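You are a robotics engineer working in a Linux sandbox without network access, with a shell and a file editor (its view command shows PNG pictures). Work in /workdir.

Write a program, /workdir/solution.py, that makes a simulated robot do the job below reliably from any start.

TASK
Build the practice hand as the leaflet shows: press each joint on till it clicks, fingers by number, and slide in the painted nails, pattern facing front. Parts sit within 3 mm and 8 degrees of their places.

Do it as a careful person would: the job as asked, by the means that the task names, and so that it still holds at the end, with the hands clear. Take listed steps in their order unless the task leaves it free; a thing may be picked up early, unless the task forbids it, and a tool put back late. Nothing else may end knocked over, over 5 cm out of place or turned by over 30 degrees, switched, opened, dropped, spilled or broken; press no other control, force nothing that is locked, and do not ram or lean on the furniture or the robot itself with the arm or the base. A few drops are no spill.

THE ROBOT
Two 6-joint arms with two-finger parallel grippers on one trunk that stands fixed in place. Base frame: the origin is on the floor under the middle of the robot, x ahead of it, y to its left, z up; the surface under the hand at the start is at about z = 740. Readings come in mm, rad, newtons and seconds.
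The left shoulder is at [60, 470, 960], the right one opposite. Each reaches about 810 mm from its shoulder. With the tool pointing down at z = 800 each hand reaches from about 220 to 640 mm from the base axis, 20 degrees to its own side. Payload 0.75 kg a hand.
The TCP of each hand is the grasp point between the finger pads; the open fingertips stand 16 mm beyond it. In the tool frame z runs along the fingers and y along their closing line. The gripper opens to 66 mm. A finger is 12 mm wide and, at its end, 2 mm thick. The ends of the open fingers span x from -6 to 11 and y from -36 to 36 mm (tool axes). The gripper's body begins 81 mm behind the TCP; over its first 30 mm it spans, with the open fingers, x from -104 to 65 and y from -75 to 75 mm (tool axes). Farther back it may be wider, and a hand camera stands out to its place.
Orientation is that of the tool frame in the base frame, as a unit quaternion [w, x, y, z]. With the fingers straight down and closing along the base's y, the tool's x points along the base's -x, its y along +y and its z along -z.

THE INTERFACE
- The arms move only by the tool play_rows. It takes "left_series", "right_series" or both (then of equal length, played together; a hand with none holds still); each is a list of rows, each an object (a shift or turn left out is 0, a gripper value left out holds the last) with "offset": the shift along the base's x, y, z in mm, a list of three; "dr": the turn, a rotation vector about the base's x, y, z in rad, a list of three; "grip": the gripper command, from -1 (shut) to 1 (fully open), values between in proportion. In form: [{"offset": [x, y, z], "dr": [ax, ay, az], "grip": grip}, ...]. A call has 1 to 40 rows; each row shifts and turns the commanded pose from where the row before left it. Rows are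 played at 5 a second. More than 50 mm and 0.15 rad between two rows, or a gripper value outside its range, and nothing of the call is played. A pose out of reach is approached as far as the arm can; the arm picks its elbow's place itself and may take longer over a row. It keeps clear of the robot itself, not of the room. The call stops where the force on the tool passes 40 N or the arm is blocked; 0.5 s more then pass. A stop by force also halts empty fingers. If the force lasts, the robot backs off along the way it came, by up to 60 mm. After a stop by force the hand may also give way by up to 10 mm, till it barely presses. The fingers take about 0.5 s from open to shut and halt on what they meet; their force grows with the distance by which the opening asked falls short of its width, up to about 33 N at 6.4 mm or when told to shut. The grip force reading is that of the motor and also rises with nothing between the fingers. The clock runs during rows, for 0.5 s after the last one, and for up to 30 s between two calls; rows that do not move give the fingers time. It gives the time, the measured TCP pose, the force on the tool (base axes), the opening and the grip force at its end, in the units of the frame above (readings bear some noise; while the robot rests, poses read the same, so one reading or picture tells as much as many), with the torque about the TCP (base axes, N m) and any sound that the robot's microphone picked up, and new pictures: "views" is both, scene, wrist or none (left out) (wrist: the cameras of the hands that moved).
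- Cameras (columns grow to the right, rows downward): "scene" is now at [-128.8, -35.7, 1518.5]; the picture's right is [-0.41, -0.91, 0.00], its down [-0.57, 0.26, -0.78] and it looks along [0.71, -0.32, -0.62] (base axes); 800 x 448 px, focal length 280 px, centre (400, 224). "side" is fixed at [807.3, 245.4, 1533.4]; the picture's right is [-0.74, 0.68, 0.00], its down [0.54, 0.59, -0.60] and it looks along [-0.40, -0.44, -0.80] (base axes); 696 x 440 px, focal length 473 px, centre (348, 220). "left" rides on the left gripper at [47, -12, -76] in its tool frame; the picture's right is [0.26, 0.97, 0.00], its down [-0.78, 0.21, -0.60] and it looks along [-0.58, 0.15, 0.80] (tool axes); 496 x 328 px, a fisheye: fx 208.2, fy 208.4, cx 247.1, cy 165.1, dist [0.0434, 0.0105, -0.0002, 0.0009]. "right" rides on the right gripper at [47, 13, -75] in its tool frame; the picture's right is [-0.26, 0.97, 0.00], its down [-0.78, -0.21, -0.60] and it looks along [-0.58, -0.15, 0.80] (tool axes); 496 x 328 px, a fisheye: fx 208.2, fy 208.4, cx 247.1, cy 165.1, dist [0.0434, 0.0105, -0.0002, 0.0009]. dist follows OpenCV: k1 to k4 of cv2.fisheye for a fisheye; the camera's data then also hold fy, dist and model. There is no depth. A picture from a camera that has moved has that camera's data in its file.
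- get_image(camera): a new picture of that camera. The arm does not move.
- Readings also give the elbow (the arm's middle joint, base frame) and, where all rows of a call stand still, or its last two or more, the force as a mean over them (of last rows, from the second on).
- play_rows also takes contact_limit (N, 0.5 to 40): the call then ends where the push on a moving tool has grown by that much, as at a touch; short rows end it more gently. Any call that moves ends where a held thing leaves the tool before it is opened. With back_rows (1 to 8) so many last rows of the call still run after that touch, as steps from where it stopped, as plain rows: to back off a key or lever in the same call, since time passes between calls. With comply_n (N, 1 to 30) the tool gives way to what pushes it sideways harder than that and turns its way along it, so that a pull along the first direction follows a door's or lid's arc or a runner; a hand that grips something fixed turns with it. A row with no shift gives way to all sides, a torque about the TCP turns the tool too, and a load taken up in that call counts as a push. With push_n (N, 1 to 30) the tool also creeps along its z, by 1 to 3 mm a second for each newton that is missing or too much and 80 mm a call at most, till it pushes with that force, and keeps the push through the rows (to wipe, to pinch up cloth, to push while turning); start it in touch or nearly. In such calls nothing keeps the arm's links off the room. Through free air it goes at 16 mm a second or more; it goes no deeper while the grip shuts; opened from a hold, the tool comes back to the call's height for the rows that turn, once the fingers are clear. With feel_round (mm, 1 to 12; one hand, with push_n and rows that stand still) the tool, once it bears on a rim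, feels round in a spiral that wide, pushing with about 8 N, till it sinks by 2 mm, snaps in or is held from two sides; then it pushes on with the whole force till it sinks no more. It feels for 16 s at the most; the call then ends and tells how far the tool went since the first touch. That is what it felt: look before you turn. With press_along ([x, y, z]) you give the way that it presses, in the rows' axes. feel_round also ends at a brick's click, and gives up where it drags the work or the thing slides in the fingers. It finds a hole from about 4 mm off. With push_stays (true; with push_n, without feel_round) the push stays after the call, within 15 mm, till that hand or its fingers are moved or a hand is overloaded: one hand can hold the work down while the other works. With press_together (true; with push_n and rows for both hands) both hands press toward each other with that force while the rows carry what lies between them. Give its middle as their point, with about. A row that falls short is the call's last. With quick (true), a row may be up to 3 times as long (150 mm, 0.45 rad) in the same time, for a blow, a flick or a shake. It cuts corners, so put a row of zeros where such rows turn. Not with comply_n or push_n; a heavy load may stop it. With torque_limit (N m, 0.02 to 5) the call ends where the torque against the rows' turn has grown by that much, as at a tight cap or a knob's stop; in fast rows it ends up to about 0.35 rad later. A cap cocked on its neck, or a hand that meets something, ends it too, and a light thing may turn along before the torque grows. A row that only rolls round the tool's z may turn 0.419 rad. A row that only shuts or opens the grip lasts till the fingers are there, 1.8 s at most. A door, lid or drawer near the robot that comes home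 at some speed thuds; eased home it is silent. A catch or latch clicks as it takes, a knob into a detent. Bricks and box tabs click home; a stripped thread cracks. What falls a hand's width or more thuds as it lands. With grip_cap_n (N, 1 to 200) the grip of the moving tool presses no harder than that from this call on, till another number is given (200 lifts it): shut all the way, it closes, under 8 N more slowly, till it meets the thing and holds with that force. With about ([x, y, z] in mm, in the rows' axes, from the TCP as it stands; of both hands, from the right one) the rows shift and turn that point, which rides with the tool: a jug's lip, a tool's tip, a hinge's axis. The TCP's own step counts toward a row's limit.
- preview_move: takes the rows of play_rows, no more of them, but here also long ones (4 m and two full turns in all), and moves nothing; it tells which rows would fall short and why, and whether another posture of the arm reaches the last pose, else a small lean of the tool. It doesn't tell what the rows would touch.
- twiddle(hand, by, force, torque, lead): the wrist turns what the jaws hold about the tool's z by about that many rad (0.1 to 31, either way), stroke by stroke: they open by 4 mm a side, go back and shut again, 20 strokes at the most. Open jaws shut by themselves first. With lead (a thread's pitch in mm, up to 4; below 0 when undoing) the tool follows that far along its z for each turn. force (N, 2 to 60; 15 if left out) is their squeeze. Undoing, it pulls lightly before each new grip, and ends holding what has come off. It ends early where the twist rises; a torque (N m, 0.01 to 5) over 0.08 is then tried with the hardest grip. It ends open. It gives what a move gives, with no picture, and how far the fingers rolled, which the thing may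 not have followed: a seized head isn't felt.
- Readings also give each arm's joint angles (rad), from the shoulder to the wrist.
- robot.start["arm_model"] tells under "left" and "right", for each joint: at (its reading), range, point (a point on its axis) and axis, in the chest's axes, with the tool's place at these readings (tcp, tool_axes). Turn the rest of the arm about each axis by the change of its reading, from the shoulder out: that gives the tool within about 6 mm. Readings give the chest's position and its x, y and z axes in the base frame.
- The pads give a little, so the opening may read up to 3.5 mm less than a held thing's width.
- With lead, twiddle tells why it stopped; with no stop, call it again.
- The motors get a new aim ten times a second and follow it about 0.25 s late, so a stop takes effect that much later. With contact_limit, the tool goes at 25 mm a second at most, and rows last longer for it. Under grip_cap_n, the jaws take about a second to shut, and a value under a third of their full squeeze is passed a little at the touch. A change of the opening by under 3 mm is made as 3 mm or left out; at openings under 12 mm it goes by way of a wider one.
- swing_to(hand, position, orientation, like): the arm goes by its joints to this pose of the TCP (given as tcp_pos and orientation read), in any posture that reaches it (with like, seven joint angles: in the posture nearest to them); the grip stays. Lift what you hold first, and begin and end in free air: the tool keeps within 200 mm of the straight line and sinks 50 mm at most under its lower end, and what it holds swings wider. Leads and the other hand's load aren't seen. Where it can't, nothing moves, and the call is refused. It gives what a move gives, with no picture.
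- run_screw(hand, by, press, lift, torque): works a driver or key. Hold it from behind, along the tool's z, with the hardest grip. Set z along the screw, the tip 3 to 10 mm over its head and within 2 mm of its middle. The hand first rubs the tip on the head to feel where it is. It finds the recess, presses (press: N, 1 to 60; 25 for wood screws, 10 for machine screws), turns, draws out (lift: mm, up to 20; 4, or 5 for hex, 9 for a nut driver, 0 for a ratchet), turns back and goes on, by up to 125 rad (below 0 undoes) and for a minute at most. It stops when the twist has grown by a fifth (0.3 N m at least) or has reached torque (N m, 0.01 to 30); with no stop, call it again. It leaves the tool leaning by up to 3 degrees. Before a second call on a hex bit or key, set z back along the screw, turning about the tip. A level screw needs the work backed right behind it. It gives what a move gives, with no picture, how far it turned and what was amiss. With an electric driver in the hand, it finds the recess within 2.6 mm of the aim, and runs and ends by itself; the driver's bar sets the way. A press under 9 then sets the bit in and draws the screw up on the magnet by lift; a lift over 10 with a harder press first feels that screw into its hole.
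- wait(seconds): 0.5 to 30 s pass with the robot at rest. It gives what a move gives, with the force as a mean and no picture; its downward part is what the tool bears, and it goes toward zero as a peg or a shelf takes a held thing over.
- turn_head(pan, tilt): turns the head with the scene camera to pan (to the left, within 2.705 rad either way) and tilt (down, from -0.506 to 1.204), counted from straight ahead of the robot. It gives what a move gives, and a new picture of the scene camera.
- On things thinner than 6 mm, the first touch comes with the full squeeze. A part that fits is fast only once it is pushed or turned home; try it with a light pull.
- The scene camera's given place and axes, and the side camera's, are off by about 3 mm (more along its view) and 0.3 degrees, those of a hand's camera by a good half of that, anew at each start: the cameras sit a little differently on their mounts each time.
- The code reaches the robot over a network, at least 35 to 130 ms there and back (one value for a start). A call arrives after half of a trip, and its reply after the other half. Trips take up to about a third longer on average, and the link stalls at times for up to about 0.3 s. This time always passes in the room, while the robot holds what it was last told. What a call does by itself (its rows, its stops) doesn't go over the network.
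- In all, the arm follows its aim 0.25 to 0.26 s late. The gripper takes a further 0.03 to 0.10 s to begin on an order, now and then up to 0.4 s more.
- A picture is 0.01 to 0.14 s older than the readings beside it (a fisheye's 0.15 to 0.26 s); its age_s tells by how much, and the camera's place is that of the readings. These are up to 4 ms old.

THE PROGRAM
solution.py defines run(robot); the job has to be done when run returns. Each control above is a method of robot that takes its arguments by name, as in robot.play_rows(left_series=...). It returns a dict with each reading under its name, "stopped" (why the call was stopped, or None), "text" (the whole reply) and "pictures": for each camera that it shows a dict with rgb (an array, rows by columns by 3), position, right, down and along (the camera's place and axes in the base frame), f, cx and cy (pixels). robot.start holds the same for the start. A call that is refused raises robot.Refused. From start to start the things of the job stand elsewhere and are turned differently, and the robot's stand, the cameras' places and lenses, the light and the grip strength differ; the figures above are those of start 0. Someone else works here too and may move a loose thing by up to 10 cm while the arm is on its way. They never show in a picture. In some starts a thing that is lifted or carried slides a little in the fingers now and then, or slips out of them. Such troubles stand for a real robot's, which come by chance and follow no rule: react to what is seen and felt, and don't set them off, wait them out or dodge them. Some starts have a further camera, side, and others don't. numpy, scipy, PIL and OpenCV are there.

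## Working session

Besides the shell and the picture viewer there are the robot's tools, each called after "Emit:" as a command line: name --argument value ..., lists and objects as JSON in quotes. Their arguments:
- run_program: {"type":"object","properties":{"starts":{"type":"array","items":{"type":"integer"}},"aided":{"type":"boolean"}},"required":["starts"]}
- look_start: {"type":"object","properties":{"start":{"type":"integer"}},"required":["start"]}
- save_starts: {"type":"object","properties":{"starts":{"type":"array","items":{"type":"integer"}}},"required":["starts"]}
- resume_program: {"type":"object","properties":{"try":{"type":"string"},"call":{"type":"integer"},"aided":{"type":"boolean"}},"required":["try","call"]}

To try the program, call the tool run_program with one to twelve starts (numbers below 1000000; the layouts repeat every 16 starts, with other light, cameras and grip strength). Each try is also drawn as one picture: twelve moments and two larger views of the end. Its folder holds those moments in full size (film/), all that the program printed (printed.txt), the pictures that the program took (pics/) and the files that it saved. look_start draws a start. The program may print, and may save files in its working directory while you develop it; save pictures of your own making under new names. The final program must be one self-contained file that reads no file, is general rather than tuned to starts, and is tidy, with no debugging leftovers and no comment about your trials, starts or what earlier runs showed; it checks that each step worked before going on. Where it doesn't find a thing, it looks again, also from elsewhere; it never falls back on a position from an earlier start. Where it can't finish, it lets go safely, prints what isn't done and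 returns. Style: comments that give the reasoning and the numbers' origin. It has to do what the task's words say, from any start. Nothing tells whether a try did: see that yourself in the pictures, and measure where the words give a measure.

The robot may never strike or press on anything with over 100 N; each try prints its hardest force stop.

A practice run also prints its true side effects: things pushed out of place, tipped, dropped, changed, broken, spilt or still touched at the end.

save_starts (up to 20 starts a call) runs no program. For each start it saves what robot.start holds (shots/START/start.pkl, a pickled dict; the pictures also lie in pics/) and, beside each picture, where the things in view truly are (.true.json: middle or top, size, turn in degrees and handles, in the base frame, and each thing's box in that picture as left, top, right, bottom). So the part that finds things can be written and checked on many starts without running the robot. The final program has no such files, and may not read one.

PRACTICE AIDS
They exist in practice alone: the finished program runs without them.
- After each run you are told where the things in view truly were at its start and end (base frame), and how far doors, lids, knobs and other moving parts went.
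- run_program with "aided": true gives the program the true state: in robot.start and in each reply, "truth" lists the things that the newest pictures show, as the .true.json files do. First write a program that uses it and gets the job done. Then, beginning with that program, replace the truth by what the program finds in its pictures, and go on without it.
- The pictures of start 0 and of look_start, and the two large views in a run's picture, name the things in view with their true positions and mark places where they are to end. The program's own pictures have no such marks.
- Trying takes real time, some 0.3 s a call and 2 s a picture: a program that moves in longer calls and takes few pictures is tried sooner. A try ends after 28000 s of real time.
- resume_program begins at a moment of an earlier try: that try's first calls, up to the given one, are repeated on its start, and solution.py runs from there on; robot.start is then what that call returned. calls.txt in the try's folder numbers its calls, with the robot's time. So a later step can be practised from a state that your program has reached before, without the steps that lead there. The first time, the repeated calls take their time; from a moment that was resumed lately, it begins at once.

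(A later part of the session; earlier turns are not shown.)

```bash
cd /workdir && sed -n 190,222p src/b_shapes.py; cat src/d_*.py src/e_*.py
```

```text
    return Mark(dovetail(11.3, 7, 7.6, 0)[::-1], -UP, 'hole', 'skin')


def finger_shapes(n):
    length = FINGER_LENGTH[n]
    return [Solid([oval(18.5, 17.8, 0, 2.15), oval(17.7, 16.6, length, 2.15)], 'skin'), peg(0, length), socket(),
            label(0, -9.3, 0.55 * length, 6, n, bend=9.4)]


def tip_shapes():
    def behind_bed(width, depth, y, z):
        """The part of an oval that lies behind the nail bed, which is flat at y = -2."""
        start = -np.arcsin(((2 + y) / (depth / 2)) ** (2.7 / 2))
        angle = np.linspace(start, np.pi - start, 15)
        ring = np.c_[np.cos(angle), np.sin(angle)]
        return np.c_[np.sign(ring) * np.abs(ring) ** (2 / 2.7) * [width / 2, depth / 2] + [0, y], np.full(15, z)]

    return [Solid([oval(*ring, 2.7) for ring in ((17.2, 16.9, 0), (17.8, 17.5, 11), (18.4, 17.5, 23.4))], 'skin'),
            Solid([behind_bed(*ring) for ring in ((18.4, 17.5, 0, 23.4), (17, 16.4, 0, 29), (13.7, 12.4, 0.3, 33),
                                                  (8.6, 6.9, 0.6, 35.3))], 'skin', ends=(False, True)), socket(),
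            Mark(np.roll(oblong(-7.1, 7.1, -6.2, -3.5, 23.4), 1, 0), (0, -0.6, 0.8), 'hole', 'skin', False)]


def nail_shapes(n):
    arc = [(-1, 1.2), (-1, 0.5), (-0.5, -0.8), (0, -1.1), (0.5, -0.8), (1, 0.5), (1, 1.2)]
    return [Solid([[[x * w / 2, y, z] for x, y in arc] for w, z in ((6, 0), (9.8, 1.5), (12, 5), (12, 24), (9.7, 37.6))], COLOUR[n])]


def jaw_shapes(side):
    """A jaw is a pointed wedge; its pad lies at y = 0. The sizes are from its silhouettes."""
    rings = [oblong(x0, x1, 0, side * thick, z) for z, x0, x1, thick in (
        (-81, -28, 29, 29), (-52, -28, 29, 27), (-15, -15, 17, 14), (5, -5.5, 11, 5.8), (16, 0.5, 7.5, 2))]
    return [Solid(rings[:3], 'robot', drawn=False), Solid(rings[2:], 'robot', drawn=False)]


# ---------------------------------------------------------------- one arm

OPEN = 66.
# Dead band of each joint (rad): how far its aim has to turn back before it follows. These
# lie at the low end of the measured bands, since too much would overshoot. Joint 2 carries
# the arm, so its band is given for a reach of 500 mm and grows with the reach.
BAND = np.array([9, 21, 13, 3.5, 3, 10]) / 1000
# Stiffness of the joints (N mm a rad), from pressing on the table.
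STIFFNESS = np.array([240, 240, 240, 150, 150, 150]) * 1000.
STILL = [np.zeros(6)] * 3    # after three such rows the arm is within 0.2 mm of its rest
# What the calibration may find: joint offsets, sag of joints 2, 3 and 5, the
# shoulder's shift and turn, and the camera's shift and turn on its mount.
TOLERANCES = np.r_[0.03, 0.03, 0.03, 0.08, 0.04, 0.04, 0.015, 0.015, 0.015, 6, 6, 6, 0.008, 0.008, 0.002,
                   1.5, 1.5, 1.5, 0.004, 0.004, 0.004]


class Trouble(Exception):
    """A step that didn't work out; it may be tried anew."""


class Stopped(Trouble):
    """The robot ended a move early."""


class Arm:
    """Moves an arm in true coordinates, which its camera teaches it."""

    def __init__(self, robot, hand):
        self.robot, self.hand = robot, hand
        self.slack = np.zeros(6)          # where each aim stands in its dead band, from -0.5 to 0.5
        self.aim = None                   # the joints' aims, while the tool bears on something
        self.bands = BAND.copy()
        self.errors = np.zeros(len(TOLERANCES))
        self.sightings = []
        self.correction = np.eye(4)       # what the last picture showed beyond the calibration
        self.tool = Frame(np.eye(4))
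        self.camera = Frame(np.eye(4), self.tool)
        self.jaws = [Frame(np.eye(4), self.tool, jaw_shapes(side)) for side in (1, -1)]
        self.casts = []
        self.clicked = False
        self.take(robot.start)
        self.mount = inv(self.read) @ camera_pose(robot.start['pictures'][hand])
        self.camera.pose = self.mount

    def take(self, reply):
        """Takes over the readings of a reply."""
        w, x, y, z = reply[self.hand + '_orientation']
        self.read = shift(*reply[self.hand + '_tcp_pos'])
        self.read[:3, :3] = Rotation.from_quat([x, y, z, w]).as_matrix()
        self.q = np.delete(reply[self.hand + '_joint angles'], 2)
        self.width = reply[self.hand + '_gripper_width']
        self.force = np.array(reply[self.hand + '_wrist_force'])
        self.reply = reply
        self.tool.pose = self.correction @ self.modelled(self.q, self.read, self.errors)
        for jaw, side in zip(self.jaws, (1, -1)):
            jaw.pose = shift(y=side * self.width / 2)

    # Calibration

    def joint_errors(self, q, errors):
        """True minus read joint angles; the sag follows each link's lever."""
        upper, lower = np.sin(q[..., 1] + ELBOW_KINK), np.sin(q[..., 1] + q[..., 2])
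        wrist = np.sin(q[..., 1] + q[..., 2] + q[..., 4] * np.cos(q[..., 3]))
        none = 0 * upper
        return errors[:6] + np.stack([none, errors[6] * (upper + 0.6 * lower - 1.3), errors[7] * (lower - 0.9), none,
                                      errors[8] * (wrist - 0.5), none], -1)

    def base_error(self, errors):
        at = shift(*shoulder(self.hand))
        return at @ twist(errors[9:15]) @ inv(at)

    def modelled(self, q, read, errors):
        true = forward(self.hand, q + self.joint_errors(q, errors))
        return self.base_error(errors) @ true @ inv(forward(self.hand, q)) @ read

    def pose_at(self, q):
        """The true pose of the tool at these joint readings."""
        return self.base_error(self.errors) @ forward(self.hand, q + self.joint_errors(q, self.errors))

    def joints_for(self, pose, *longest):
        """The joint readings at which the tool truly has this pose."""
        true = inverse(self.hand, inv(self.base_error(self.errors)) @ pose, *longest)
        return true - self.joint_errors(true, self.errors)

    def learn(self, information):
        """Adds the pose in which a picture showed the camera to the calibration."""
        seen = self.camera.world()
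        # The calibration leaves about 0.5 mm and 0.2 degrees, however sharp a picture is.
        floor = np.linalg.inv(spread(0.5, 0.2))
        weight = np.linalg.cholesky(np.linalg.inv(np.linalg.inv(information) + floor)).T
        self.sightings = [s for s in self.sightings if norm(s[0] - self.q) > 0.15][-60:]
        self.sightings.append((self.q, self.read, inv(seen @ inv(self.camera.pose)), self.camera.pose, weight))
        q, read, back, mount, weights = map(np.array, zip(*self.sightings))

        def misses(errors):
            off = back @ self.modelled(q, read, errors) @ self.mount @ twist(errors[15:]) @ inv(mount)
            return np.einsum('nij,nj->ni', weights, untwist(off))

        for _ in range(3 if len(q) < 10 else 1):
            miss = misses(self.errors)
            slopes = np.stack([(misses(self.errors + 0.01 * e) - miss) / 0.01 for e in np.diag(TOLERANCES)], -1)
            trust = 1 / (1 + (miss ** 2).sum(1) / 30 * (len(q) > 4))
            normal = np.einsum('nia,n,nib->ab', slopes, trust, slopes) + np.eye(len(TOLERANCES))
            pull = np.einsum('nia,n,ni->a', slopes, trust, miss) + self.errors / TOLERANCES
            self.errors = self.errors - TOLERANCES * np.linalg.solve(normal, pull)
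        self.uncertainty = np.linalg.inv(normal)
        self.camera.pose = self.mount @ twist(self.errors[15:])
        self.tool.pose = seen @ inv(self.camera.pose)
        self.believe()

    def believe(self):
        """Keeps the tool's pose as pictures have just shown it for the moves near here."""
        self.correction = self.tool.pose @ inv(self.modelled(self.q, self.read, self.errors))

    # Motion

    def at(self, point):
        return apply(self.tool.pose, point)

    def band(self, q):
        reach = norm((forward(self.hand, q)[:3, 3] - shoulder(self.hand))[:2])
        return self.bands * [1, reach / 500, 1, 1, 1, 1]

    def play(self, steps, opening=None, **options):
        """Plays rows of shift and turn."""
        if self.aim is not None:
            self.aim = inverse(self.hand, functools.reduce(stepped, steps, forward(self.hand, self.aim)))
        rows = [{'offset': np.round(s[:3], 3).tolist(), 'dr': np.round(s[3:], 5).tolist()} for s in steps]
        if opening is not None:    # the jaws get 0.4 s before the arm moves
            rows = [{'grip': float(np.clip(2 * opening / OPEN - 1, -1, 1))}, {'offset': [0, 0, 0]}] + rows
        for first in range(0, len(rows), 40):
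            reply = self.robot.play_rows(**{self.hand + '_series': rows[first:first + 40]}, **options)
            self.take(reply)
            self.clicked |= any(line.startswith('heard') and ('snap' in line or 'click' in line)
                                for line in reply['text'].split('\n'))
            if reply['stopped'] or 'out of reach' in reply['text']:
                self.slack, self.aim = np.zeros(6), None
                raise Stopped('the %s hand was stopped: %s' % (self.hand, reply['stopped'] or 'out of reach'))

    def follow(self, path, pace=1., **options):
        """Goes along straight lines in joint space through the given joint angles."""
        if not len(path):
            return
        aims, now, self.aim = [self.q + self.slack * self.band(self.q)], self.q, None
        for q in path:
            band = self.band(q)
            slack = np.clip(self.slack + 6 * (q - now) / band, -0.5, 0.5)
            aims += [aims[-1] + (slack - self.slack) * band + 0.02 * (q - now), q + slack * band]
            now, self.slack = q, slack
        fine = np.concatenate([np.linspace(a, b, 30)[:-1] for a, b in zip(aims, aims[1:])] + [aims[-1:]])
        poses = forward(self.hand, fine)
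        # A row may be 50 mm and 0.15 rad long; the joints, too, are kept to small steps.
        cost = np.max([norm(np.diff(poses[:, :3, 3], axis=0), axis=1) / 44,
                       norm(untwist(poses[1:] @ inv(poses[:-1]))[:, 3:], axis=1) / 0.13,
                       np.abs(np.diff(fine, axis=0)).max(1) / 0.16], 0) / pace
        run = np.r_[0, np.cumsum(cost + 1e-9)]
        # The first and last rows are half as long, to start and stop softly.
        count = int(run[-1]) + 2
        at = np.r_[0, (np.arange(count - 1) + 0.5) / (count - 1), 1] * run[-1]
        poses = forward(self.hand, np.stack([np.interp(at, run, column) for column in fine.T], 1))
        # The farther the arm reaches, the lower it hangs: 0.038 mm a mm, measured.
        poses[:, Z, 3] += 0.038 * norm((poses[:, :3, 3] - shoulder(self.hand))[:, :2], axis=1)
        if np.abs(now - self.q).max() > 0.4:
            self.correction = np.eye(4)    # it only holds near the posture of its picture
        self.play([step_between(a, b) for a, b in zip(poses, poses[1:])] + STILL, **options)

    def line_to(self, pose):
        """Joint angles along a straight line from the tool to a true pose."""
        step = step_between(self.tool.pose, pose)
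        count = int(max(norm(step[:3]) / 15, norm(step[3:]) / 0.1)) + 1
        path = self.joints_for(np.array([stepped(self.tool.pose, step * k / count) for k in range(count + 1)]))
        return path[1:] - path[0] + self.q

    def glide(self, pose, pace=0.4, **options):
        self.follow(self.line_to(pose), pace, **options)

    def command_for(self, by, point):
        """The shift to ask for so that a point of the tool shifts by so much, and each joint's share of it.

        The aim isn't turned for this: turns come out some 5 mrad off, shifts don't.
        """
        slopes, band = jacobian(self.hand, self.q, point), self.band(self.q)
        joints_per_mm = np.linalg.inv(slopes)[:, :3]
        step = np.array(by, float)
        for _ in range(400):
            asked = joints_per_mm @ step
            lost = np.clip(asked, (-0.5 - self.slack) * band, (0.5 - self.slack) * band)
            step += 0.3 * (by - slopes[:3] @ (asked - lost))
        return step, asked - lost, lost / band

    def nudge(self, by, point=(0, 0, 0)):
        """Shifts a point of the tool, allowing for the joints' dead bands; returns what adapt learns from."""
        step, turned, taken_up = self.command_for(by, point)
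        before, count = self.q, int(norm(step) / 6) + 1
        self.slack = self.slack + taken_up
        self.play([np.r_[step / count, 0, 0, 0]] * count + STILL)
        return turned, self.q - before, taken_up

    def adapt(self, meant, turned, taken_up):
        """Learns from how far the three large joints turned in a nudge through free air."""
        way = np.sign(meant) * [1, 1, 1, 0, 0, 0]
        # One that hasn't stirred is still short of its band's end; one that turned back shows the band's width.
        stuck = (np.abs(turned) < 0.0005) & (np.abs(meant) > 0.0007)
        self.slack = self.slack - 0.15 * way * stuck
        wider = (0.4 * (meant - turned) * way + 0.12 * self.bands * np.abs(way) * stuck) * (np.abs(taken_up) > 0.8)
        self.bands = np.clip(self.bands + wider, 0.7 * BAND, 1.6 * BAND)

    def lower(self, point, place, within, shares=(0.3, 0.35, 0.45, 0.55, 1)):
        """Brings a point of the tool down to a true place in free air, mending its sideways miss on the way.

        Joint 2 has the widest dead band, and going down in steps never turns it back.
        """
        for attempt in range(2):
            if attempt:
                self.nudge(place - self.at(point) + 11 * UP, point)
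            for share in shares:
                miss = place - self.at(point)
                if share == 1 and miss[Z] > -0.5 and norm(miss[:2]) < within:
                    break
                self.adapt(*self.nudge([miss[X], miss[Y], min(share * miss[Z], -0.8)], point))
            if norm((place - self.at(point))[:2]) < 1.5 * within:
                break

    def brace(self):
        """From here on the tool may be held up by something, so its aim is kept track of."""
        self.aim, self.anchor = self.q + self.slack * self.band(self.q), self.read

    def bear(self, point, force):
        """Presses a point of the tool with a force on what it touches.

        The joints are springs of about 2 mm a newton in all, so the aim lies far beyond the tool. Each
        gets the lag that its share of the force takes; a plain shift would press askew by 35 degrees.
        """
        if self.aim is None:
            self.brace()
        slopes = jacobian(self.hand, self.q, point)
        self.slack = np.clip(600 * np.linalg.solve(slopes, np.r_[unit(force), 0, 0, 0]), -0.5, 0.5)
        # The tool stays where the work has pushed it, but not turned: a part is a hinge between the pads.
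        rest = self.q + np.linalg.solve(slopes, np.r_[0, 0, 0, step_between(self.read, self.anchor)[3:]])
        aim = rest + self.slack * self.band(self.q) + force @ slopes[:3] / STIFFNESS
        poses = forward(self.hand, np.linspace(self.aim, aim, int(np.abs(aim - self.aim).max() / 0.012) + 2))
        self.play([step_between(a, b) for a, b in zip(poses, poses[1:])] + STILL)

    def ease(self, point):
        self.bear(point, np.zeros(3))
        self.aim = None

    def grip(self, opening):
        self.play(STILL[:2], opening)

    def picture(self):
        """A picture at rest: the fisheye's are up to 0.26 s old, so the arm first stands still for a row."""
        self.play(STILL[:1], views='wrist')
        return self.reply['pictures'][self.hand]


# ---------------------------------------------------------------- keeping clear

# The hand behind its jaws, in tool axes: rail, camera mount, housing and wrist. The rail is as
# the robot's description gives it; the corners of the next two were felt by touching the table.
HAND_BODY = [block(*box, 'robot') for box in ((-40, 40, -75, 75, -111, -81), (30, 65, -32, 32, -115, -85),
                                              (-104, -40, -25, 25, -145, -96), (-36, 36, -36, 36, -235, -111))]
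FOREARM_BODY = block(-35, 35, -35, 35, -FOREARM, 0, 'robot')
FOREARM_POINTS = FOREARM_BODY.cloud(30)
# Grades of room: beside and under the jaws, beside and under the rest (mm), and the cost of having no more.
GRADES = ((6, 2, 20, 12, 0.), (3.5, 2, 13, 8, 0.3), (2, 1.5, 8, 5, 1.), (0.8, 0.5, 5, 3, 3.), (0, 0, 3, 2, 6.))


@functools.lru_cache(None)
def hand_points(opening, coarse=False):
    """Points on the jaws and on the rest of the hand."""
    jaws = [solid.cloud(pitch * (5 if coarse else 1)) + [0, side * opening / 2, 0]
            for side in (1, -1) for solid, pitch in zip(jaw_shapes(side), (6, 2.5))]
    jaws += [solid.points + [0, side * opening / 2, 0] for side in (1, -1) for solid in jaw_shapes(side)]
    body = [solid.cloud(40 if coarse else 10) for solid in HAND_BODY] + [solid.points for solid in HAND_BODY]
    return np.vstack(jaws), np.vstack(body)


@functools.lru_cache(None)
def arm_points():
    """Points on hand and forearm, close enough together to leave no holes in a relief."""
    return np.vstack([solid.cloud(5) for solid in HAND_BODY]), FOREARM_BODY.cloud(5)


def arm_cloud(arm):
    hand, forearm = arm_points()
    return np.vstack([apply(arm.tool.pose, hand), apply(links(arm.hand, arm.q)[2], forearm)]
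                     + [apply(jaw.world(), jaw.cloud(3)) for jaw in arm.jaws])


class Relief:
    """The height of all that a hand has to keep off, on a grid.

    What is clear of it at one height is clear all the way up, so hands come and go from above.
    """
    CELL, CORNER, SIZE = 1.5, np.array([-50., -700.]), (700, 930)

    def __init__(self, floor, clouds=()):
        self.tops = {0: floor.astype(np.float32)}
        for points in clouds:
            np.maximum.at(self.tops[0].ravel(), self.cells(points), points[:, Z].astype(np.float32))

    @classmethod
    def places(cls):
        rows, columns = grid(*map(np.arange, cls.SIZE))
        return (np.c_[rows, columns] + 0.5) * cls.CELL + cls.CORNER

    def cells(self, points):
        row, column = (np.clip((points[..., k] - self.CORNER[k]) / self.CELL, 0, self.SIZE[k] - 1).astype(np.int32)
                       for k in (X, Y))
        return row * self.SIZE[1] + column

    def top(self, beside):
        """The highest thing within so many mm of each cell."""
        if beside not in self.tops:
            steps = np.arange(-int(beside / self.CELL + 0.5), int(beside / self.CELL + 0.5) + 1) * self.CELL
            self.tops[beside] = cv2.dilate(self.tops[0], np.uint8(np.hypot(steps, steps[:, None]) <= beside + 0.75))
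        return self.tops[beside].ravel()

    def gaps(self, poses, points, besides):
        """For each margin and pose, the least height of points that ride with the pose."""
        found = [np.zeros((len(besides), 0))]
        for first in range(0, len(poses), 500):
            some = poses[first:first + 500].astype(np.float32)
            placed = points.astype(np.float32) @ np.swapaxes(some[:, :3, :3], 1, 2) + some[:, None, :3, 3]
            cells = self.cells(placed)
            found.append([(placed[..., Z] - self.top(beside)[cells]).min(1) for beside in besides])
        return np.hstack(found)

    def cost(self, poses, opening, coarse=False):
        """The cost of each pose of the tool by its grade of room."""
        beside_jaws, under_jaws, beside_body, under_body, costs = np.array(GRADES).T
        if coarse:    # few points need wide margins
            beside_jaws, beside_body = [12] * len(GRADES), [20] * len(GRADES)
        jaws, body = hand_points(opening, coarse)
        clear = ((self.gaps(poses, jaws, beside_jaws) >= under_jaws[:, None])
                 & (self.gaps(poses, body, beside_body) >= under_body[:, None]))
        return np.where(clear, costs[:, None], np.inf).min(0)


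class NoWay(Trouble):
    """Nothing has moved, as no way was found."""


def way_to(arm, pose, relief, load, at_least=0.):
    """Joint angles for going up, and for going across and down to over a pose, as low as is safe but at_least so high.

    load holds the points of what the hand carries; an empty hand opens once it is up.
    """
    points = np.vstack(hand_points(round(arm.width) if len(load) else OPEN, True) + (load,))
    margin = 13    # long moves arrive up to 8 mm off

    def room(q):
        q = np.asarray(q)
        forearm = relief.gaps(links(arm.hand, q)[2], FOREARM_POINTS, [margin])[0]
        return np.minimum(relief.gaps(arm.pose_at(q), points, [margin])[0], forearm)

    def limited(q):
        return np.clip(q, LOWEST - 0.12, HIGHEST + 0.12)

    def rise(start, least):
        """Up till the hand is clear, and as straight as the joints allow; the elbow stays 0.4 rad from straight."""
        q = arm.joints_for(shift(z=least + np.arange(0, 200, 10.)) @ start, 594)
        q = limited(q[:max(1, int(np.cumprod(spare(q) > -0.3).sum()))])
        clear = np.nonzero(room(q) >= margin)[0]
        return q[:clear[0] + 1] if len(clear) else q

    up, down = rise(arm.tool.pose, 0), rise(pose, at_least)
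    up = up - up[0] + arm.q
    # Turning joint 2 back lifts the whole arm; bending joint 3 as well draws it in.
    detours = [np.array([0, -back, bend, 0, 0, 0]) for back, bend in (
        (0, 0), (0.1, 0), (0.22, 0), (0.35, 0.25), (0.5, 0.2), (0.7, 0.6), (1, 0.8))]
    best, best_room = None, 3.
    for a, b in sorted(itertools.product(detours, detours), key=lambda pair: norm(pair[0]) + norm(pair[1])):
        corners = [up[-1], limited(up[-1] + a), limited(down[-1] + b), down[-1]]
        steps = np.vstack([np.linspace(p, q, int(np.abs(q - p).max() / 0.04) + 2) for p, q in zip(corners, corners[1:])])
        least = room(steps).min()
        if least > best_room:
            best, best_room = corners, least
        if least >= min(margin, room([up[-1], down[-1]]).min()) - 2:
            break
    if best is None:
        raise NoWay('there is no clear way for the %s hand' % arm.hand)
    return list(up[1:]), [q for q, before in zip(best[1:], best) if norm(q - before) > 0]
```

```bash
cd /workdir && cat src/f_*.py src/g_*.py
```

```text
# ---------------------------------------------------------------- parts and their grasps

PAD_MIDDLE = 3.5    # of the pointed pads, along the tool's x
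JAW_ROOM = 9.       # the jaws open by so much more than a part's width
# pose: of the tool in the part's axes; risk: the cost of holding the part so; pressing: that of pressing it on so;
# makeshift: above 0, the cost of a grasp in which a lying part may turn, good only for moving it.
GRASP = np.dtype([('pose', float, (4, 4))] + [(name, float) for name in ('width', 'opening', 'risk', 'pressing', 'makeshift')])
TILTS = (0, 15, 30, 37, 45, 52, 60, 75, 90, 105, 120, 135)
AROUND = np.arange(0, 360, 15)


def grasp_family(width, azimuths, tilts, heights, depths, x=0., risk=0.):
    """Grasps across a part's axis; depth is how far along the jaws the axis lies.

    Pressing wants the camera on the low side, where it sees the joint, and a deep, low, steep grip.
    """
    azimuth, tilt, roll, height, depth = grid(azimuths, tilts, (0, 180), heights, depths)
    grasps = np.zeros(len(tilt), GRASP)
    grasps['pose'] = shift(x, 0, height) @ leaning(azimuth, tilt, roll) @ shift(-PAD_MIDDLE, 0, -depth)
    cost = ((tilt - 25) / 40) ** 2 + roll * tilt / 3000 + (depth - min(depths)) / 8 + (height - min(heights)) / 40
    grasps['pressing'] = np.where(tilt <= 80, cost, np.inf)
    grasps['width'], grasps['opening'], grasps['risk'] = width, min(width + JAW_ROOM, OPEN), risk
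    return grasps


def makeshift_grasps(part):
    """Grasps from above with the very ends of the jaws, to get a lying finger or tip out of a tight place."""
    across = grid((0, -15, 15, -30, 30, -45, 45), np.linspace(7, part.trunk - 7, 4), (0,))
    by_ends = grid((-70, 70, 90), (part.length / 2,), (-4, 0, 4))
    askew, along, aside = np.hstack([across, by_ends])
    k, flip, pitch, lean, room = grid(np.arange(len(askew)), (0, 180), np.arange(-60, 61, 10), (0, -12, 12), (JAW_ROOM, 5))
    askew, along, aside = rad(askew[k]), along[k], aside[k]
    pose = part.world()
    heading = np.arctan2(pose[Y, Z], pose[X, Z])
    tools = (shift(*(pose[:3, 3] + np.outer(along, pose[:3, Z])).T) @ turn(Z, heading + askew + rad(flip))
             @ turn(X, rad(lean)) @ shift(x=aside) @ leaning(0, pitch) @ shift(-PAD_MIDDLE, 0, -13))
    sine, cosine = np.abs(np.sin(askew)), np.cos(askew) + 1e-3
    grasps = np.zeros(len(k), GRASP)
    grasps['pose'], grasps['pressing'] = inv(pose) @ tools, np.inf
    grasps['width'] = np.round(np.minimum((18 + 10 * sine) / cosine, part.length * sine + 18 * cosine))
    grasps['opening'] = grasps['width'] + room
    grasps['makeshift'] = (0.1 + sine + np.abs(aside) / 8 + (JAW_ROOM - room) / 4 + np.abs(lean) / 40
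                           + np.abs(along - part.trunk / 2) / 40 + (pitch / 100) ** 2)
    return grasps[grasps['opening'] <= OPEN]


def shapes_of(kind, number):
    if kind in ('finger', 'nail'):
        return {'finger': finger_shapes, 'nail': nail_shapes}[kind](number)
    return {'cuff': cuff_shapes, 'palm': palm_shapes, 'tip': tip_shapes}[kind]()


@functools.lru_cache(None)
def grasps_of(kind, length):
    if kind == 'cuff':
        families = [grasp_family(41.3, (0, 180), TILTS, (13,), (8,)),
                    grasp_family(57.1, (90, 270), TILTS, (13,), (8,), risk=0.4)]
    elif kind == 'palm':
        families = [grasp_family(27.5, (0, 180), TILTS[:7], (68,), (4,), x, risk=abs(x) / 20) for x in (-25, 0, 25)]
    elif kind == 'nail':    # by its edges a nail may spring out, so that is for one that has fallen
        families = [grasp_family(2, (0, 180), TILTS[:8] + (68,), (32,), (10,)),
                    grasp_family(11, (90, 270), TILTS[:9] + (68,), (32,), (10,), risk=6)]
    else:
        families = [grasp_family(18.3, AROUND, TILTS, (14, 20) if length < 40 else (14, 22, length - 18), (5, 11))]
    grasps = np.concatenate(families)
    if kind == 'tip':    # it is squarish, and may roll toward its flats unseen as the jaws shut
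        off_flats = np.abs(2 * grasps['pose'][:, X, Y] * grasps['pose'][:, Y, Y])
        grasps['pressing'] += 2.5 * off_flats
        grasps['risk'] += 0.4 * off_flats
    if kind == 'palm':    # the only part that is large enough to reach the hand or its camera
        hand = np.vstack([hand_points(OPEN)[1], (47, 0, -70)])
        solids = Frame(None, None, palm_shapes()).solids
        room = [min(solid.distance(apply(pose, hand)).min() for solid in solids) for pose in grasps['pose']]
        grasps = grasps[np.array(room) > 10]
    return grasps


class Part(Frame):
    """A part of the kit, wherever it is."""

    def __init__(self, kind, number=0):
        super().__init__(np.eye(4), None, shapes_of(kind, number))
        self.kind, self.number = kind, number
        self.name = kind + (' %d' % number if number else '')
        self.paint = {'cuff': 'green', 'nail': COLOUR.get(number)}.get(kind, 'skin')
        self.round = kind in ('finger', 'tip')
        self.length = max(solid.points[:, Z].max() for solid in self.solids)
        self.trunk = self.length - PEG_HEIGHT * (kind in ('finger', 'palm'))
        self.grasps = grasps_of(kind, self.length)
        self.grasp = None     # the one it is held by
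        self.shunned = []     # poses of the tool, in its axes, that have failed
        self.made_for = 0     # the finger that a tip has been felt to belong to
        self.refused = []     # the fingers that it has not fitted
        self.fetched = False
        self.last_seen = None

    def middle(self):
        return apply(self.world(), (0, 0, self.trunk / 2))

    def lying(self):
        return abs(self.world()[Z, Z]) < 0.7

    def in_jaws(self, pose):
        """What is known of its pose in the jaws: it can't move across them, and a flat nail can only swing."""
        askew = 1.2 if self.kind == 'nail' and self.grasp['width'] < 5 else 4
        rolling = np.diag([0, 0, 0, 0, 0, rad(6) ** 2 * self.round])
        return np.linalg.inv(np.linalg.inv(spread((1.5, 0.5, 1.5), (askew, 5, askew), pose)) + rolling)

    def revise_grasp(self):
        """If it has turned or slid in the jaws, that is its grasp from now on."""
        off = untwist(self.pose @ self.grasp['pose'][0])
        if norm(off[:3]) > 4 or norm(off[3:]) > rad(8):
            self.grasp['pose'], self.home = inv(self.pose), self.pose
            self.grasp['pressing'] += norm(off[:3]) / 5 + 3 * norm(off[3:]) if norm(off[3:]) < 0.5 else np.inf

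    def rests(self):
        """How it can rest on a level top at the origin: standing, face down and face up."""
        lying = turn(X, np.pi / 2) @ shift(z=-self.trunk / 2)
        height = max(solid.points[:, Y].max() for solid in self.solids)
        return [np.eye(4), shift(z=height) @ lying, shift(z=height) @ turn(Y, np.pi) @ lying]

    def lookalikes(self):
        """Turns about its middle after which it looks much the same."""
        middle = shift(z=self.trunk / 2)
        turns = [turn(Z, np.pi)]
        if self.round:
            turns += [turn(X, np.pi), turn(Y, np.pi)] + list(turn(Z, rad([-135, -90, -50, -25, 25, 50, 90, 135])))
        return [middle @ some @ inv(middle) for some in turns]


def grips(arm, part, grasp):
    """Whether the shut jaws are as far apart as they would be with the part between them."""
    if grasp['makeshift'][0]:
        return arm.width > 12
    return max(0.3, grasp['width'][0] - 4) < arm.width < grasp['width'][0] + 4


# ---------------------------------------------------------------- choosing grasps

REGRASP = 2.5    # the cost of putting a part down and taking it anew


def holding_cost(arm, places, grasps, relief, coarse=False):
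    """For each pose of a part and each grasp, the cost of taking or leaving it there: by joints and room."""
    upward = np.einsum('pi,gij->pgj', places[:, Z, :3], grasps['pose'][:, :3, :3])    # in the tool's axes
    unfit = (np.abs(places[:, Z, Z, None]) > 0.7) & (grasps['makeshift'] > 0)
    # Slanting jaws would tip a standing part, and past 17 degrees the lower one can't get under a lying one.
    place, grasp = np.nonzero((np.abs(upward[..., Y]) < 0.3) & (upward[..., Z] < -0.15) & ~unfit)
    costs = np.full(upward.shape[:2], np.inf)
    if len(place):
        tools = places[place] @ grasps['pose'][grasp]
        left = spare(arm.joints_for(tools))
        if not coarse:
            left = np.minimum(left, spare(arm.joints_for(shift(z=45) @ tools)) + 0.05)
        for opening in np.unique(grasps['opening']):
            these = (left > 0) & (grasps['opening'][grasp] == opening)
            costs[place[these], grasp[these]] = (1.5 * np.clip(1 - left[these] / 0.25, 0, 1) ** 2
                                                 + relief.cost(tools[these], opening, coarse))
    return costs + 8 * upward[..., Y] ** 2 + grasps['risk']


def pressing_cost(arm, seat, grasps, relief):
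    """The same for pressing a part on; a nearly straight elbow moves in jerks, and at such a wrist the force readings go wild."""
    costs = grasps['pressing'].copy()
    some = np.isfinite(costs)
    if some.any():
        q = arm.joints_for(seat @ grasps['pose'][some])
        costs[some] += (holding_cost(arm, seat[None], grasps[some], relief)[0]
                        + 2 * np.clip(1.1 - q[:, 2], 0, 1) + 4 * np.clip(0.6 - q[:, 4], 0, 1))
    return costs


def taking_cost(arms, part, grasps, relief):
    """For each arm and grasp, the cost of taking a part where it is."""
    costs = np.array([holding_cost(arm, part.world()[None], grasps, relief)[0] for arm in arms]) + grasps['makeshift']
    for pose in part.shunned:
        off = untwist(inv(pose) @ grasps['pose'])
        costs += 1.5 * ((norm(off[:, :3], axis=1) < 20) & (norm(off[:, 3:], axis=1) < 0.35))
    return costs


def tightness(arms, part, relief):
    """The cost of the easiest way to get hold of a part."""
    cost = taking_cost(arms, part, part.grasps, relief).min()
    if cost > 1 and part.round and part.lying():
        cost = min(cost, taking_cost(arms, part, makeshift_grasps(part), relief).min())
    return cost


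class Plan:
    """The cheapest way to bring a part to its seat, by way of the given resting poses if need be.

    Unless it is due, the part is only brought as far as the first of these.
    """

    def __init__(self, arms, part, seat, rests, relief, due=True):
        self.arms, self.part, self.seat, self.rests, self.relief, self.due = arms, part, seat, rests, relief, due
        self.pressing = np.array([pressing_cost(arm, seat, part.grasps, relief) for arm in arms])

    def resting_cost(self, arm, rests, grasps, coarse=False):
        if self.part.kind == 'nail':    # it has to be fitted into its rests
            return np.array([pressing_cost(arm, rest, grasps, self.relief) for rest in rests])
        return holding_cost(arm, shift(z=2) @ rests, grasps, self.relief, coarse)

    def by_rests(self):
        """The cost from each resting pose on, and from each grasp by way of one; with up to three regrasps."""
        resting = np.array([self.resting_cost(arm, self.rests, self.part.grasps, True) for arm in self.arms])
        onward = np.inf
        for _ in range(3):
            values = REGRASP + (resting + np.minimum(self.pressing, onward)[:, None]).min((0, 2))
            onward = (resting + values[:, None]).min(1, initial=np.inf)
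        return values, onward

    def first_grasp(self):
        """Cost, arm and grasp for taking the part where it is."""
        grasps = self.part.grasps
        taking = taking_cost(self.arms, self.part, grasps, self.relief)
        total = taking + (self.pressing if self.due else np.inf)
        if total.min() > REGRASP + 0.5:
            total = np.minimum(total, taking + self.by_rests[1])
        if total.min() > 2 * REGRASP + 1 and self.part.round and self.part.lying():
            makeshift = makeshift_grasps(self.part)
            taking = taking_cost(self.arms, self.part, makeshift, self.relief)
            grasps, total = np.r_[grasps, makeshift], np.c_[total, taking + 2 * REGRASP + 1]
        arm, grasp = np.unravel_index(total.argmin(), total.shape)
        return total.min(), self.arms[arm], grasps[grasp:grasp + 1].copy()

    def destination(self, arm, grasp):
        """Where to bring the part as it lies in the jaws: the seat, a resting pose or nowhere."""
        direct = pressing_cost(arm, self.seat, grasp, self.relief)[0] if self.due else np.inf
        if direct <= REGRASP + self.pressing.min() + 1 < np.inf:
            return self.seat
        rests, values = self.rests, np.minimum(self.by_rests[0], 50)
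        total = self.resting_cost(arm, rests, grasp)[:, 0] + values
        if self.part.round and not np.isfinite(total).any():    # as a last resort it is laid down rolled to one side
            lying, rolls = np.abs(rests[:, Z, Z]) < 0.7, turn(Z, rad(np.arange(15, 180, 15)))
            rests, values = (rests[lying, None] @ rolls).reshape(-1, 4, 4), np.repeat(values[lying], len(rolls))
            total = self.resting_cost(arm, rests, grasp)[:, 0] + values + 5 - 2 * np.abs(rests[:, Z, Y])
        least = total.min(initial=np.inf)
        if np.isfinite(min(direct, least)):
            return self.seat if direct <= least else rests[total.argmin()]


# ---------------------------------------------------------------- finding things

TABLE = 740.    # from the robot's description
# log(R / G) and log(B / G) of the coloured things, against white; measured in the hands' pictures.
HUES = {'skin': (0.21, -0.17), 'green': (-0.2, -0.12), 'orange': (0.55, -0.25), 'blue': (-0.3, 0.19),
        'pink': (0.4, 0.2), 'purple': (0.22, 0.52), 'board': (-0.1, 0.08)}


def find_board(view, board, stand):
    """Places the board where its four sides and its stand are darker inside than outside; tells if it fits there."""
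    pitch = 5.
    x, y = grid(np.arange(150, 900, pitch), np.arange(-700, 700, pitch))
    pixels = view.pixels(np.c_[x, y, np.full(len(x), TABLE + BOARD_THICKNESS)]).astype(np.float32).reshape(150, -1, 2)
    light = np.log(10 + cv2.remap(view.image.mean(2), pixels, None, cv2.INTER_LINEAR, borderMode=cv2.BORDER_REPLICATE))
    u, v = grid(*[np.arange(-70, 71) * pitch] * 2)
    in_reach = (np.abs(x - 500) < 200) & (np.abs(y) < 300)    # of both hands
    best = (-np.inf,)
    for yaw in rad(np.arange(-130, -49, 2.5)):
        along, across, _ = apply(turn(Z, -yaw), np.c_[u, v, 0 * u]).T
        rims = [(np.hypot(u, v) - 58, True)] + [rim for sign in (1, -1) for rim in (
            (sign * along - 300, np.abs(across) < 105), (sign * across - 105, np.abs(along) < 300))]
        score = 0
        for outside, span in rims:
            light_band, dark_band = (span & (np.abs(outside - middle) < 8) for middle in (8, -8))
            kernel = light_band / light_band.sum() - dark_band / dark_band.sum()
            score += np.minimum(cv2.filter2D(light, -1, kernel.reshape(141, 141)), 0.3).ravel() * in_reach
        best = max(best, (score.max(), x[score.argmax()], y[score.argmax()], yaw))
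    board.pose = shift(best[1], best[2], TABLE + BOARD_THICKNESS) @ turn(Z, best[3])
    return Fit([view], [board, stand], {board: sliding(10, 5)}, (4, 3, 2)).share() > 0.55


class Sight(View):
    """A view that is kept to find things in: its camera and the jaws stay where they were."""
    STRIDE = 2    # px between the rays that tell what is hidden

    def __init__(self, view, fixtures, jaws, casts):
        vars(self).update(vars(view))
        self.frame = Frame(view.frame.world())
        self.fixtures = self.bodies = fixtures + [Frame(jaw.world(), None, jaw.shapes) for jaw in jaws]
        self.size = self.image[::self.STRIDE, ::self.STRIDE].shape[:2]
        pixels = self.STRIDE * np.stack(grid(*map(np.arange, self.size))[::-1], 1).astype(float)
        self.beams = self.rays(pixels)
        self.depth, paint, _ = self.cast(self.beams)
        self.depth[~self.inside(pixels) | self.grown(paint == INK['robot'], 3)] = 0
        # The board's own colour tells the cast of light and camera; casts holds that of its first pictures.
        logs = np.log(cv2.GaussianBlur(self.image, (0, 0), 0.8) + 2)
        self.hue = (logs[..., [0, 2]] - logs[..., [1]]).reshape(-1, 2)
        on_board = self.hue.reshape(self.image.shape[:2] + (2,))[::self.STRIDE, ::self.STRIDE].reshape(-1, 2)
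        on_board = on_board[(paint == INK['board']) & (self.depth > 0)]
        if len(casts) < 5 and len(on_board) > 300:
            casts.append(np.median(on_board, axis=0) - HUES['board'])
        self.hue -= np.median(casts, axis=0) if casts else 0

    def grown(self, mask, by):
        return cv2.dilate(np.uint8(mask).reshape(self.size), np.ones((2 * by + 1,) * 2)).ravel() > 0

    def covered(self, bodies):
        return self.grown(self.cast(self.beams, bodies)[2] >= 0, 1)

    def sample(self, points):
        """For points in space: the hue seen there, the ray's number and a weight, which is 0 where hidden."""
        local = apply(inv(self.frame.world()), points)
        distance = norm(local, axis=1)
        column, row = np.clip(np.round(self.project(local)), 0, np.array(self.image.shape[1::-1]) - 1).astype(int).T
        beam = row // self.STRIDE * self.size[1] + column // self.STRIDE
        weight = (self.depth[beam] > distance - 3) * (local[:, Z] > 0) * np.minimum(self.focal[0] / distance, 1)
        return self.hue[row * self.image.shape[1] + column], beam, weight.astype(np.float32)


def shows(hues, paint):
    """Whether each hue is that of a paint; shade deepens it, and gloss and blur pale it."""
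    share = (hues @ [1, 1j]) / complex(*HUES[paint])
    return (np.abs(np.angle(share)) < 0.42) & (np.abs(share) > 0.55) & (np.abs(share) < 1.9)


def ground(board, places):
    """The height of board or table at some places."""
    local = apply(inv(board.world()), np.c_[places, np.zeros(len(places))])
    return TABLE + BOARD_THICKNESS * (np.abs(local[:, :2]) < (300, 105)).all(1)


def clutter(sights, board, parts):
    """The height of what else stands on the table, for the cells of a relief.

    A column rises as long as it looks coloured from most sides, or isn't seen at all.
    """
    places = Relief.places().reshape(Relief.SIZE + (2,))[2::5, 2::5]
    size, places = places.shape[:2], places.reshape(-1, 2)
    hidden = [sight.covered(parts) for sight in sights]
    tops = np.full(len(places), TABLE)
    rising = np.nonzero(ground(board, places) == TABLE)[0]
    for z in TABLE + np.arange(5, 115, 10):
        votes = np.zeros(len(rising))
        for sight, mask in zip(sights, hidden):
            hues, beam, weight = sight.sample(np.c_[places[rising], np.full(len(rising), z)])
            votes += weight * np.where(mask[beam], -0.01, (norm(hues, axis=1) > 0.16) - 0.6)
        rising = rising[votes >= 0]
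        tops[rising] = z + 15
    tops = cv2.morphologyEx(tops.reshape(size), cv2.MORPH_OPEN, np.ones((2, 2)))
    return np.kron(cv2.dilate(tops, np.ones((3, 3))), np.ones((5, 5)))


def nails_in_rack(sights, board):
    """The number of the nail in each slot, by colour; the one without a colour is the thumb's."""
    x, z = grid((-3, 0, 3), (18, 24, 30))
    votes = np.zeros((len(RACK_SLOTS), 6))
    for sight, (k, slot) in itertools.product(sights, enumerate(RACK_SLOTS)):
        hues, _, weight = sight.sample(apply(board.world(), np.c_[x, 0 * x, z] + slot))
        votes[k, 2:] += [weight @ shows(hues, COLOUR[n]) for n in (2, 3, 4, 5)]
    return max(itertools.permutations(COLOUR), key=lambda order: votes[range(5), order].sum())


def leeway(pose, mm, degrees, propped):
    """What is known of a resting part; a lying one may be propped up on something by so many mm."""
    if abs(pose[Z, Z]) > 0.7:
        return spread((mm, mm, 0.5), (1, 1, degrees), pose)
    return spread((mm, mm, propped), degrees, pose)


def holder_under(board, place):
    """The pose of the keyed holder that is at a place, if there is one."""
    return next((pose for pose in board.world() @ shift(*np.transpose(HOLDERS)) if norm(pose[:3, 3] - place) < 5), None)


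def fit_guess(views, part, pose, prior, reaches=(6, 4, 3, 2), search=0):
    """Fits a part from a guess. The camera of a kept sight may be a millimetre off, which mustn't count against it."""
    part.pose = pose
    cameras = {view.frame: view.frame.pose for view in views if isinstance(view, Sight)}
    fit = Fit(views, [part], {part: prior, **dict.fromkeys(cameras, spread(0.7, 0.01))}, reaches, search)
    for camera, was in cameras.items():
        camera.pose = was
    return fit


class Search:
    """Looks for loose parts of one paint: first where all sights agree on its colour, then by their outlines."""
    CELL, LEVELS, YAWS = 2., (8., 24., 40.), rad(np.arange(0, 360, 10))

    def __init__(self, sights, board, stand, known, paint):
        self.sights, self.board, self.known, self.paint = sights, board, list(known), paint
        axes = np.arange(230, 800, self.CELL), np.arange(-520, 420, self.CELL)    # the table within reach
        self.size, self.places = tuple(map(len, axes)), np.stack(grid(*axes), 1)
        self.ground = ground(board, self.places) + 17 * (norm(self.places - stand.world()[:2, 3], axis=1) < 55)
        points = np.vstack([np.c_[self.places, self.ground + level] for level in self.LEVELS])
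        self.samples = []
        for sight in sights:
            hues, beam, weight = sight.sample(points)
            self.samples.append((shows(hues, paint), beam, weight))
        self.spent = np.zeros(len(points), bool)
        self.explain(self.known)

    def explain(self, parts):
        """What these parts cover in the pictures says nothing about others."""
        for sight, (_, beam, weight) in zip(self.sights, self.samples):
            weight[sight.covered(parts)[beam]] = 0

    def stencil(self, part, pose):
        """The cells that a resting part fills, level by level."""
        steps = np.arange(-(part.length // 4 + 22), part.length // 4 + 23) * self.CELL
        z, x, y = grid(self.LEVELS, steps, steps)
        points = apply(inv(pose), np.c_[x, y, z])
        filled = np.zeros(len(points), bool)
        for solid in part.solids:
            near = np.nonzero(norm(points - solid.middle, axis=1) < solid.radius)[0]
            filled[near] |= (solid.distance(points[near]) < 0) & (solid.paint == INK[self.paint])
        return filled.reshape(len(self.LEVELS), len(steps), -1).astype(np.float32)

    def guesses(self, stencils, demand):
        """Parts and poses whose stencils fit the best spot about equally well.

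        A cell counts for a part where more than the share demand of the sights shows the paint.
        """
        agreed = sum(weight * (shown - demand) for shown, _, weight in self.samples) / (
            sum(weight for _, _, weight in self.samples) + 0.5)
        agreed = np.where(self.spent, -0.3, agreed).astype(np.float32).reshape((-1,) + self.size)
        scores = np.array([sum(cv2.filter2D(layer, -1, cells, borderType=cv2.BORDER_CONSTANT)
                               for layer, cells in zip(agreed, stencil) if cells.any()).ravel() / np.sqrt(stencil.sum())
                           for _, _, _, stencil in stencils])
        spot = self.places[scores.max(0).argmax()]
        near = np.nonzero(norm(self.places - spot, axis=1) < 12)[0]
        scores, best = scores[:, near], {}
        for (part, rest, yaw, _), row in zip(stencils, scores):
            if row.max() > max(0.8, 0.75 * scores.max(), best.get((part, rest), (0,))[0]):
                best[part, rest] = row.max(), near[row.argmax()], yaw
        return spot, [(part, rest, cell, yaw) for (part, rest), (_, cell, yaw) in best.items()]

    def poses(self, part, rest, cell, yaw):
        """A blob doesn't tell which way round a part is, unless it stands on a keyed holder."""
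        at = shift(*self.places[cell], self.ground[cell])
        if rest:
            return [at @ turn(Z, yaw + half) @ pose for half in (0, np.pi) for pose in part.rests()[1:]]
        if not part.round:
            return [at @ turn(Z, yaw + half) for half in (0, np.pi)]
        holder = holder_under(self.board, at[:3, 3])
        return at @ turn(Z, self.YAWS[::4]) if holder is None else [holder]

    def judge(self, part, pose):
        """Fits a guess to the nearest sights; its merit is the outline that is found less that which isn't."""
        part.parent, part.pose = None, pose
        for sight in self.sights:
            sight.bodies = sight.fixtures + self.known + [part]
        clear = [-sight.sample(part.middle()[None] + 3 * UP)[2][0] for sight in self.sights]
        sights = [self.sights[k] for k in np.argsort(clear)[:7]]
        degrees = 8 if holder_under(self.board, pose[:3, 3]) is None else 2
        fit = fit_guess(sights, part, pose, leeway(pose, 3, degrees, 1.5), (5, 3, 2))
        return fit.merit(), fit.share(), part.pose

    def find(self, wanted):
        """Gives poses to the wanted parts that it finds and returns these."""
        wanted, found = list(wanted), []
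        stencils = {part.name: [(rest, yaw, self.stencil(part, turn(Z, yaw) @ part.rests()[rest])) for rest in (0, 1)
                                for yaw in self.YAWS[:36 if part.kind == 'palm' else 18 if rest or not part.round else 1]]
                    for part in {part.name: part for part in wanted}.values()}
        # Labels and pegs break up the paint of the smallest parts, so less is asked in the end.
        for demand in [0.7] * (len(wanted) + 1) + [0.55] * 4:
            if not wanted:
                break
            spot, guesses = self.guesses([(part, *entry) for part in {part.name: part for part in wanted}.values()
                                          for entry in stencils[part.name]], demand)
            if not guesses:
                continue
            judged = sorted(((*self.judge(part, pose), part) for part, *guess in guesses
                             for pose in self.poses(part, *guess)), key=lambda entry: -entry[0])
            merit, share, pose, part = judged[0]
            if part.round and abs(pose[Z, Z]) < 0.7:    # it may lie rolled to one side, though it seldom does
                judged += [(*self.judge(part, pose @ turn(Z, roll)), part) for roll in rad([-135, -90, -45, 45, 90, 135])]
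                _, share, pose, part = max(judged, key=lambda entry: entry[0] + 15 * abs(entry[2][Z, Y]))
            self.told(spot, sorted(judged, key=lambda entry: -entry[0] - 15 * abs(entry[2][Z, Y])))
            if share > 0.55:
                part.pose = pose
                wanted.remove(part)
                found.append(part)
                self.known.append(part)
                self.explain([part])
            self.spent |= np.tile(norm(self.places - spot, axis=1) < (10 if share > 0.35 else 30), len(self.LEVELS))
        return found

    def told(self, spot, judged):
        pass
```

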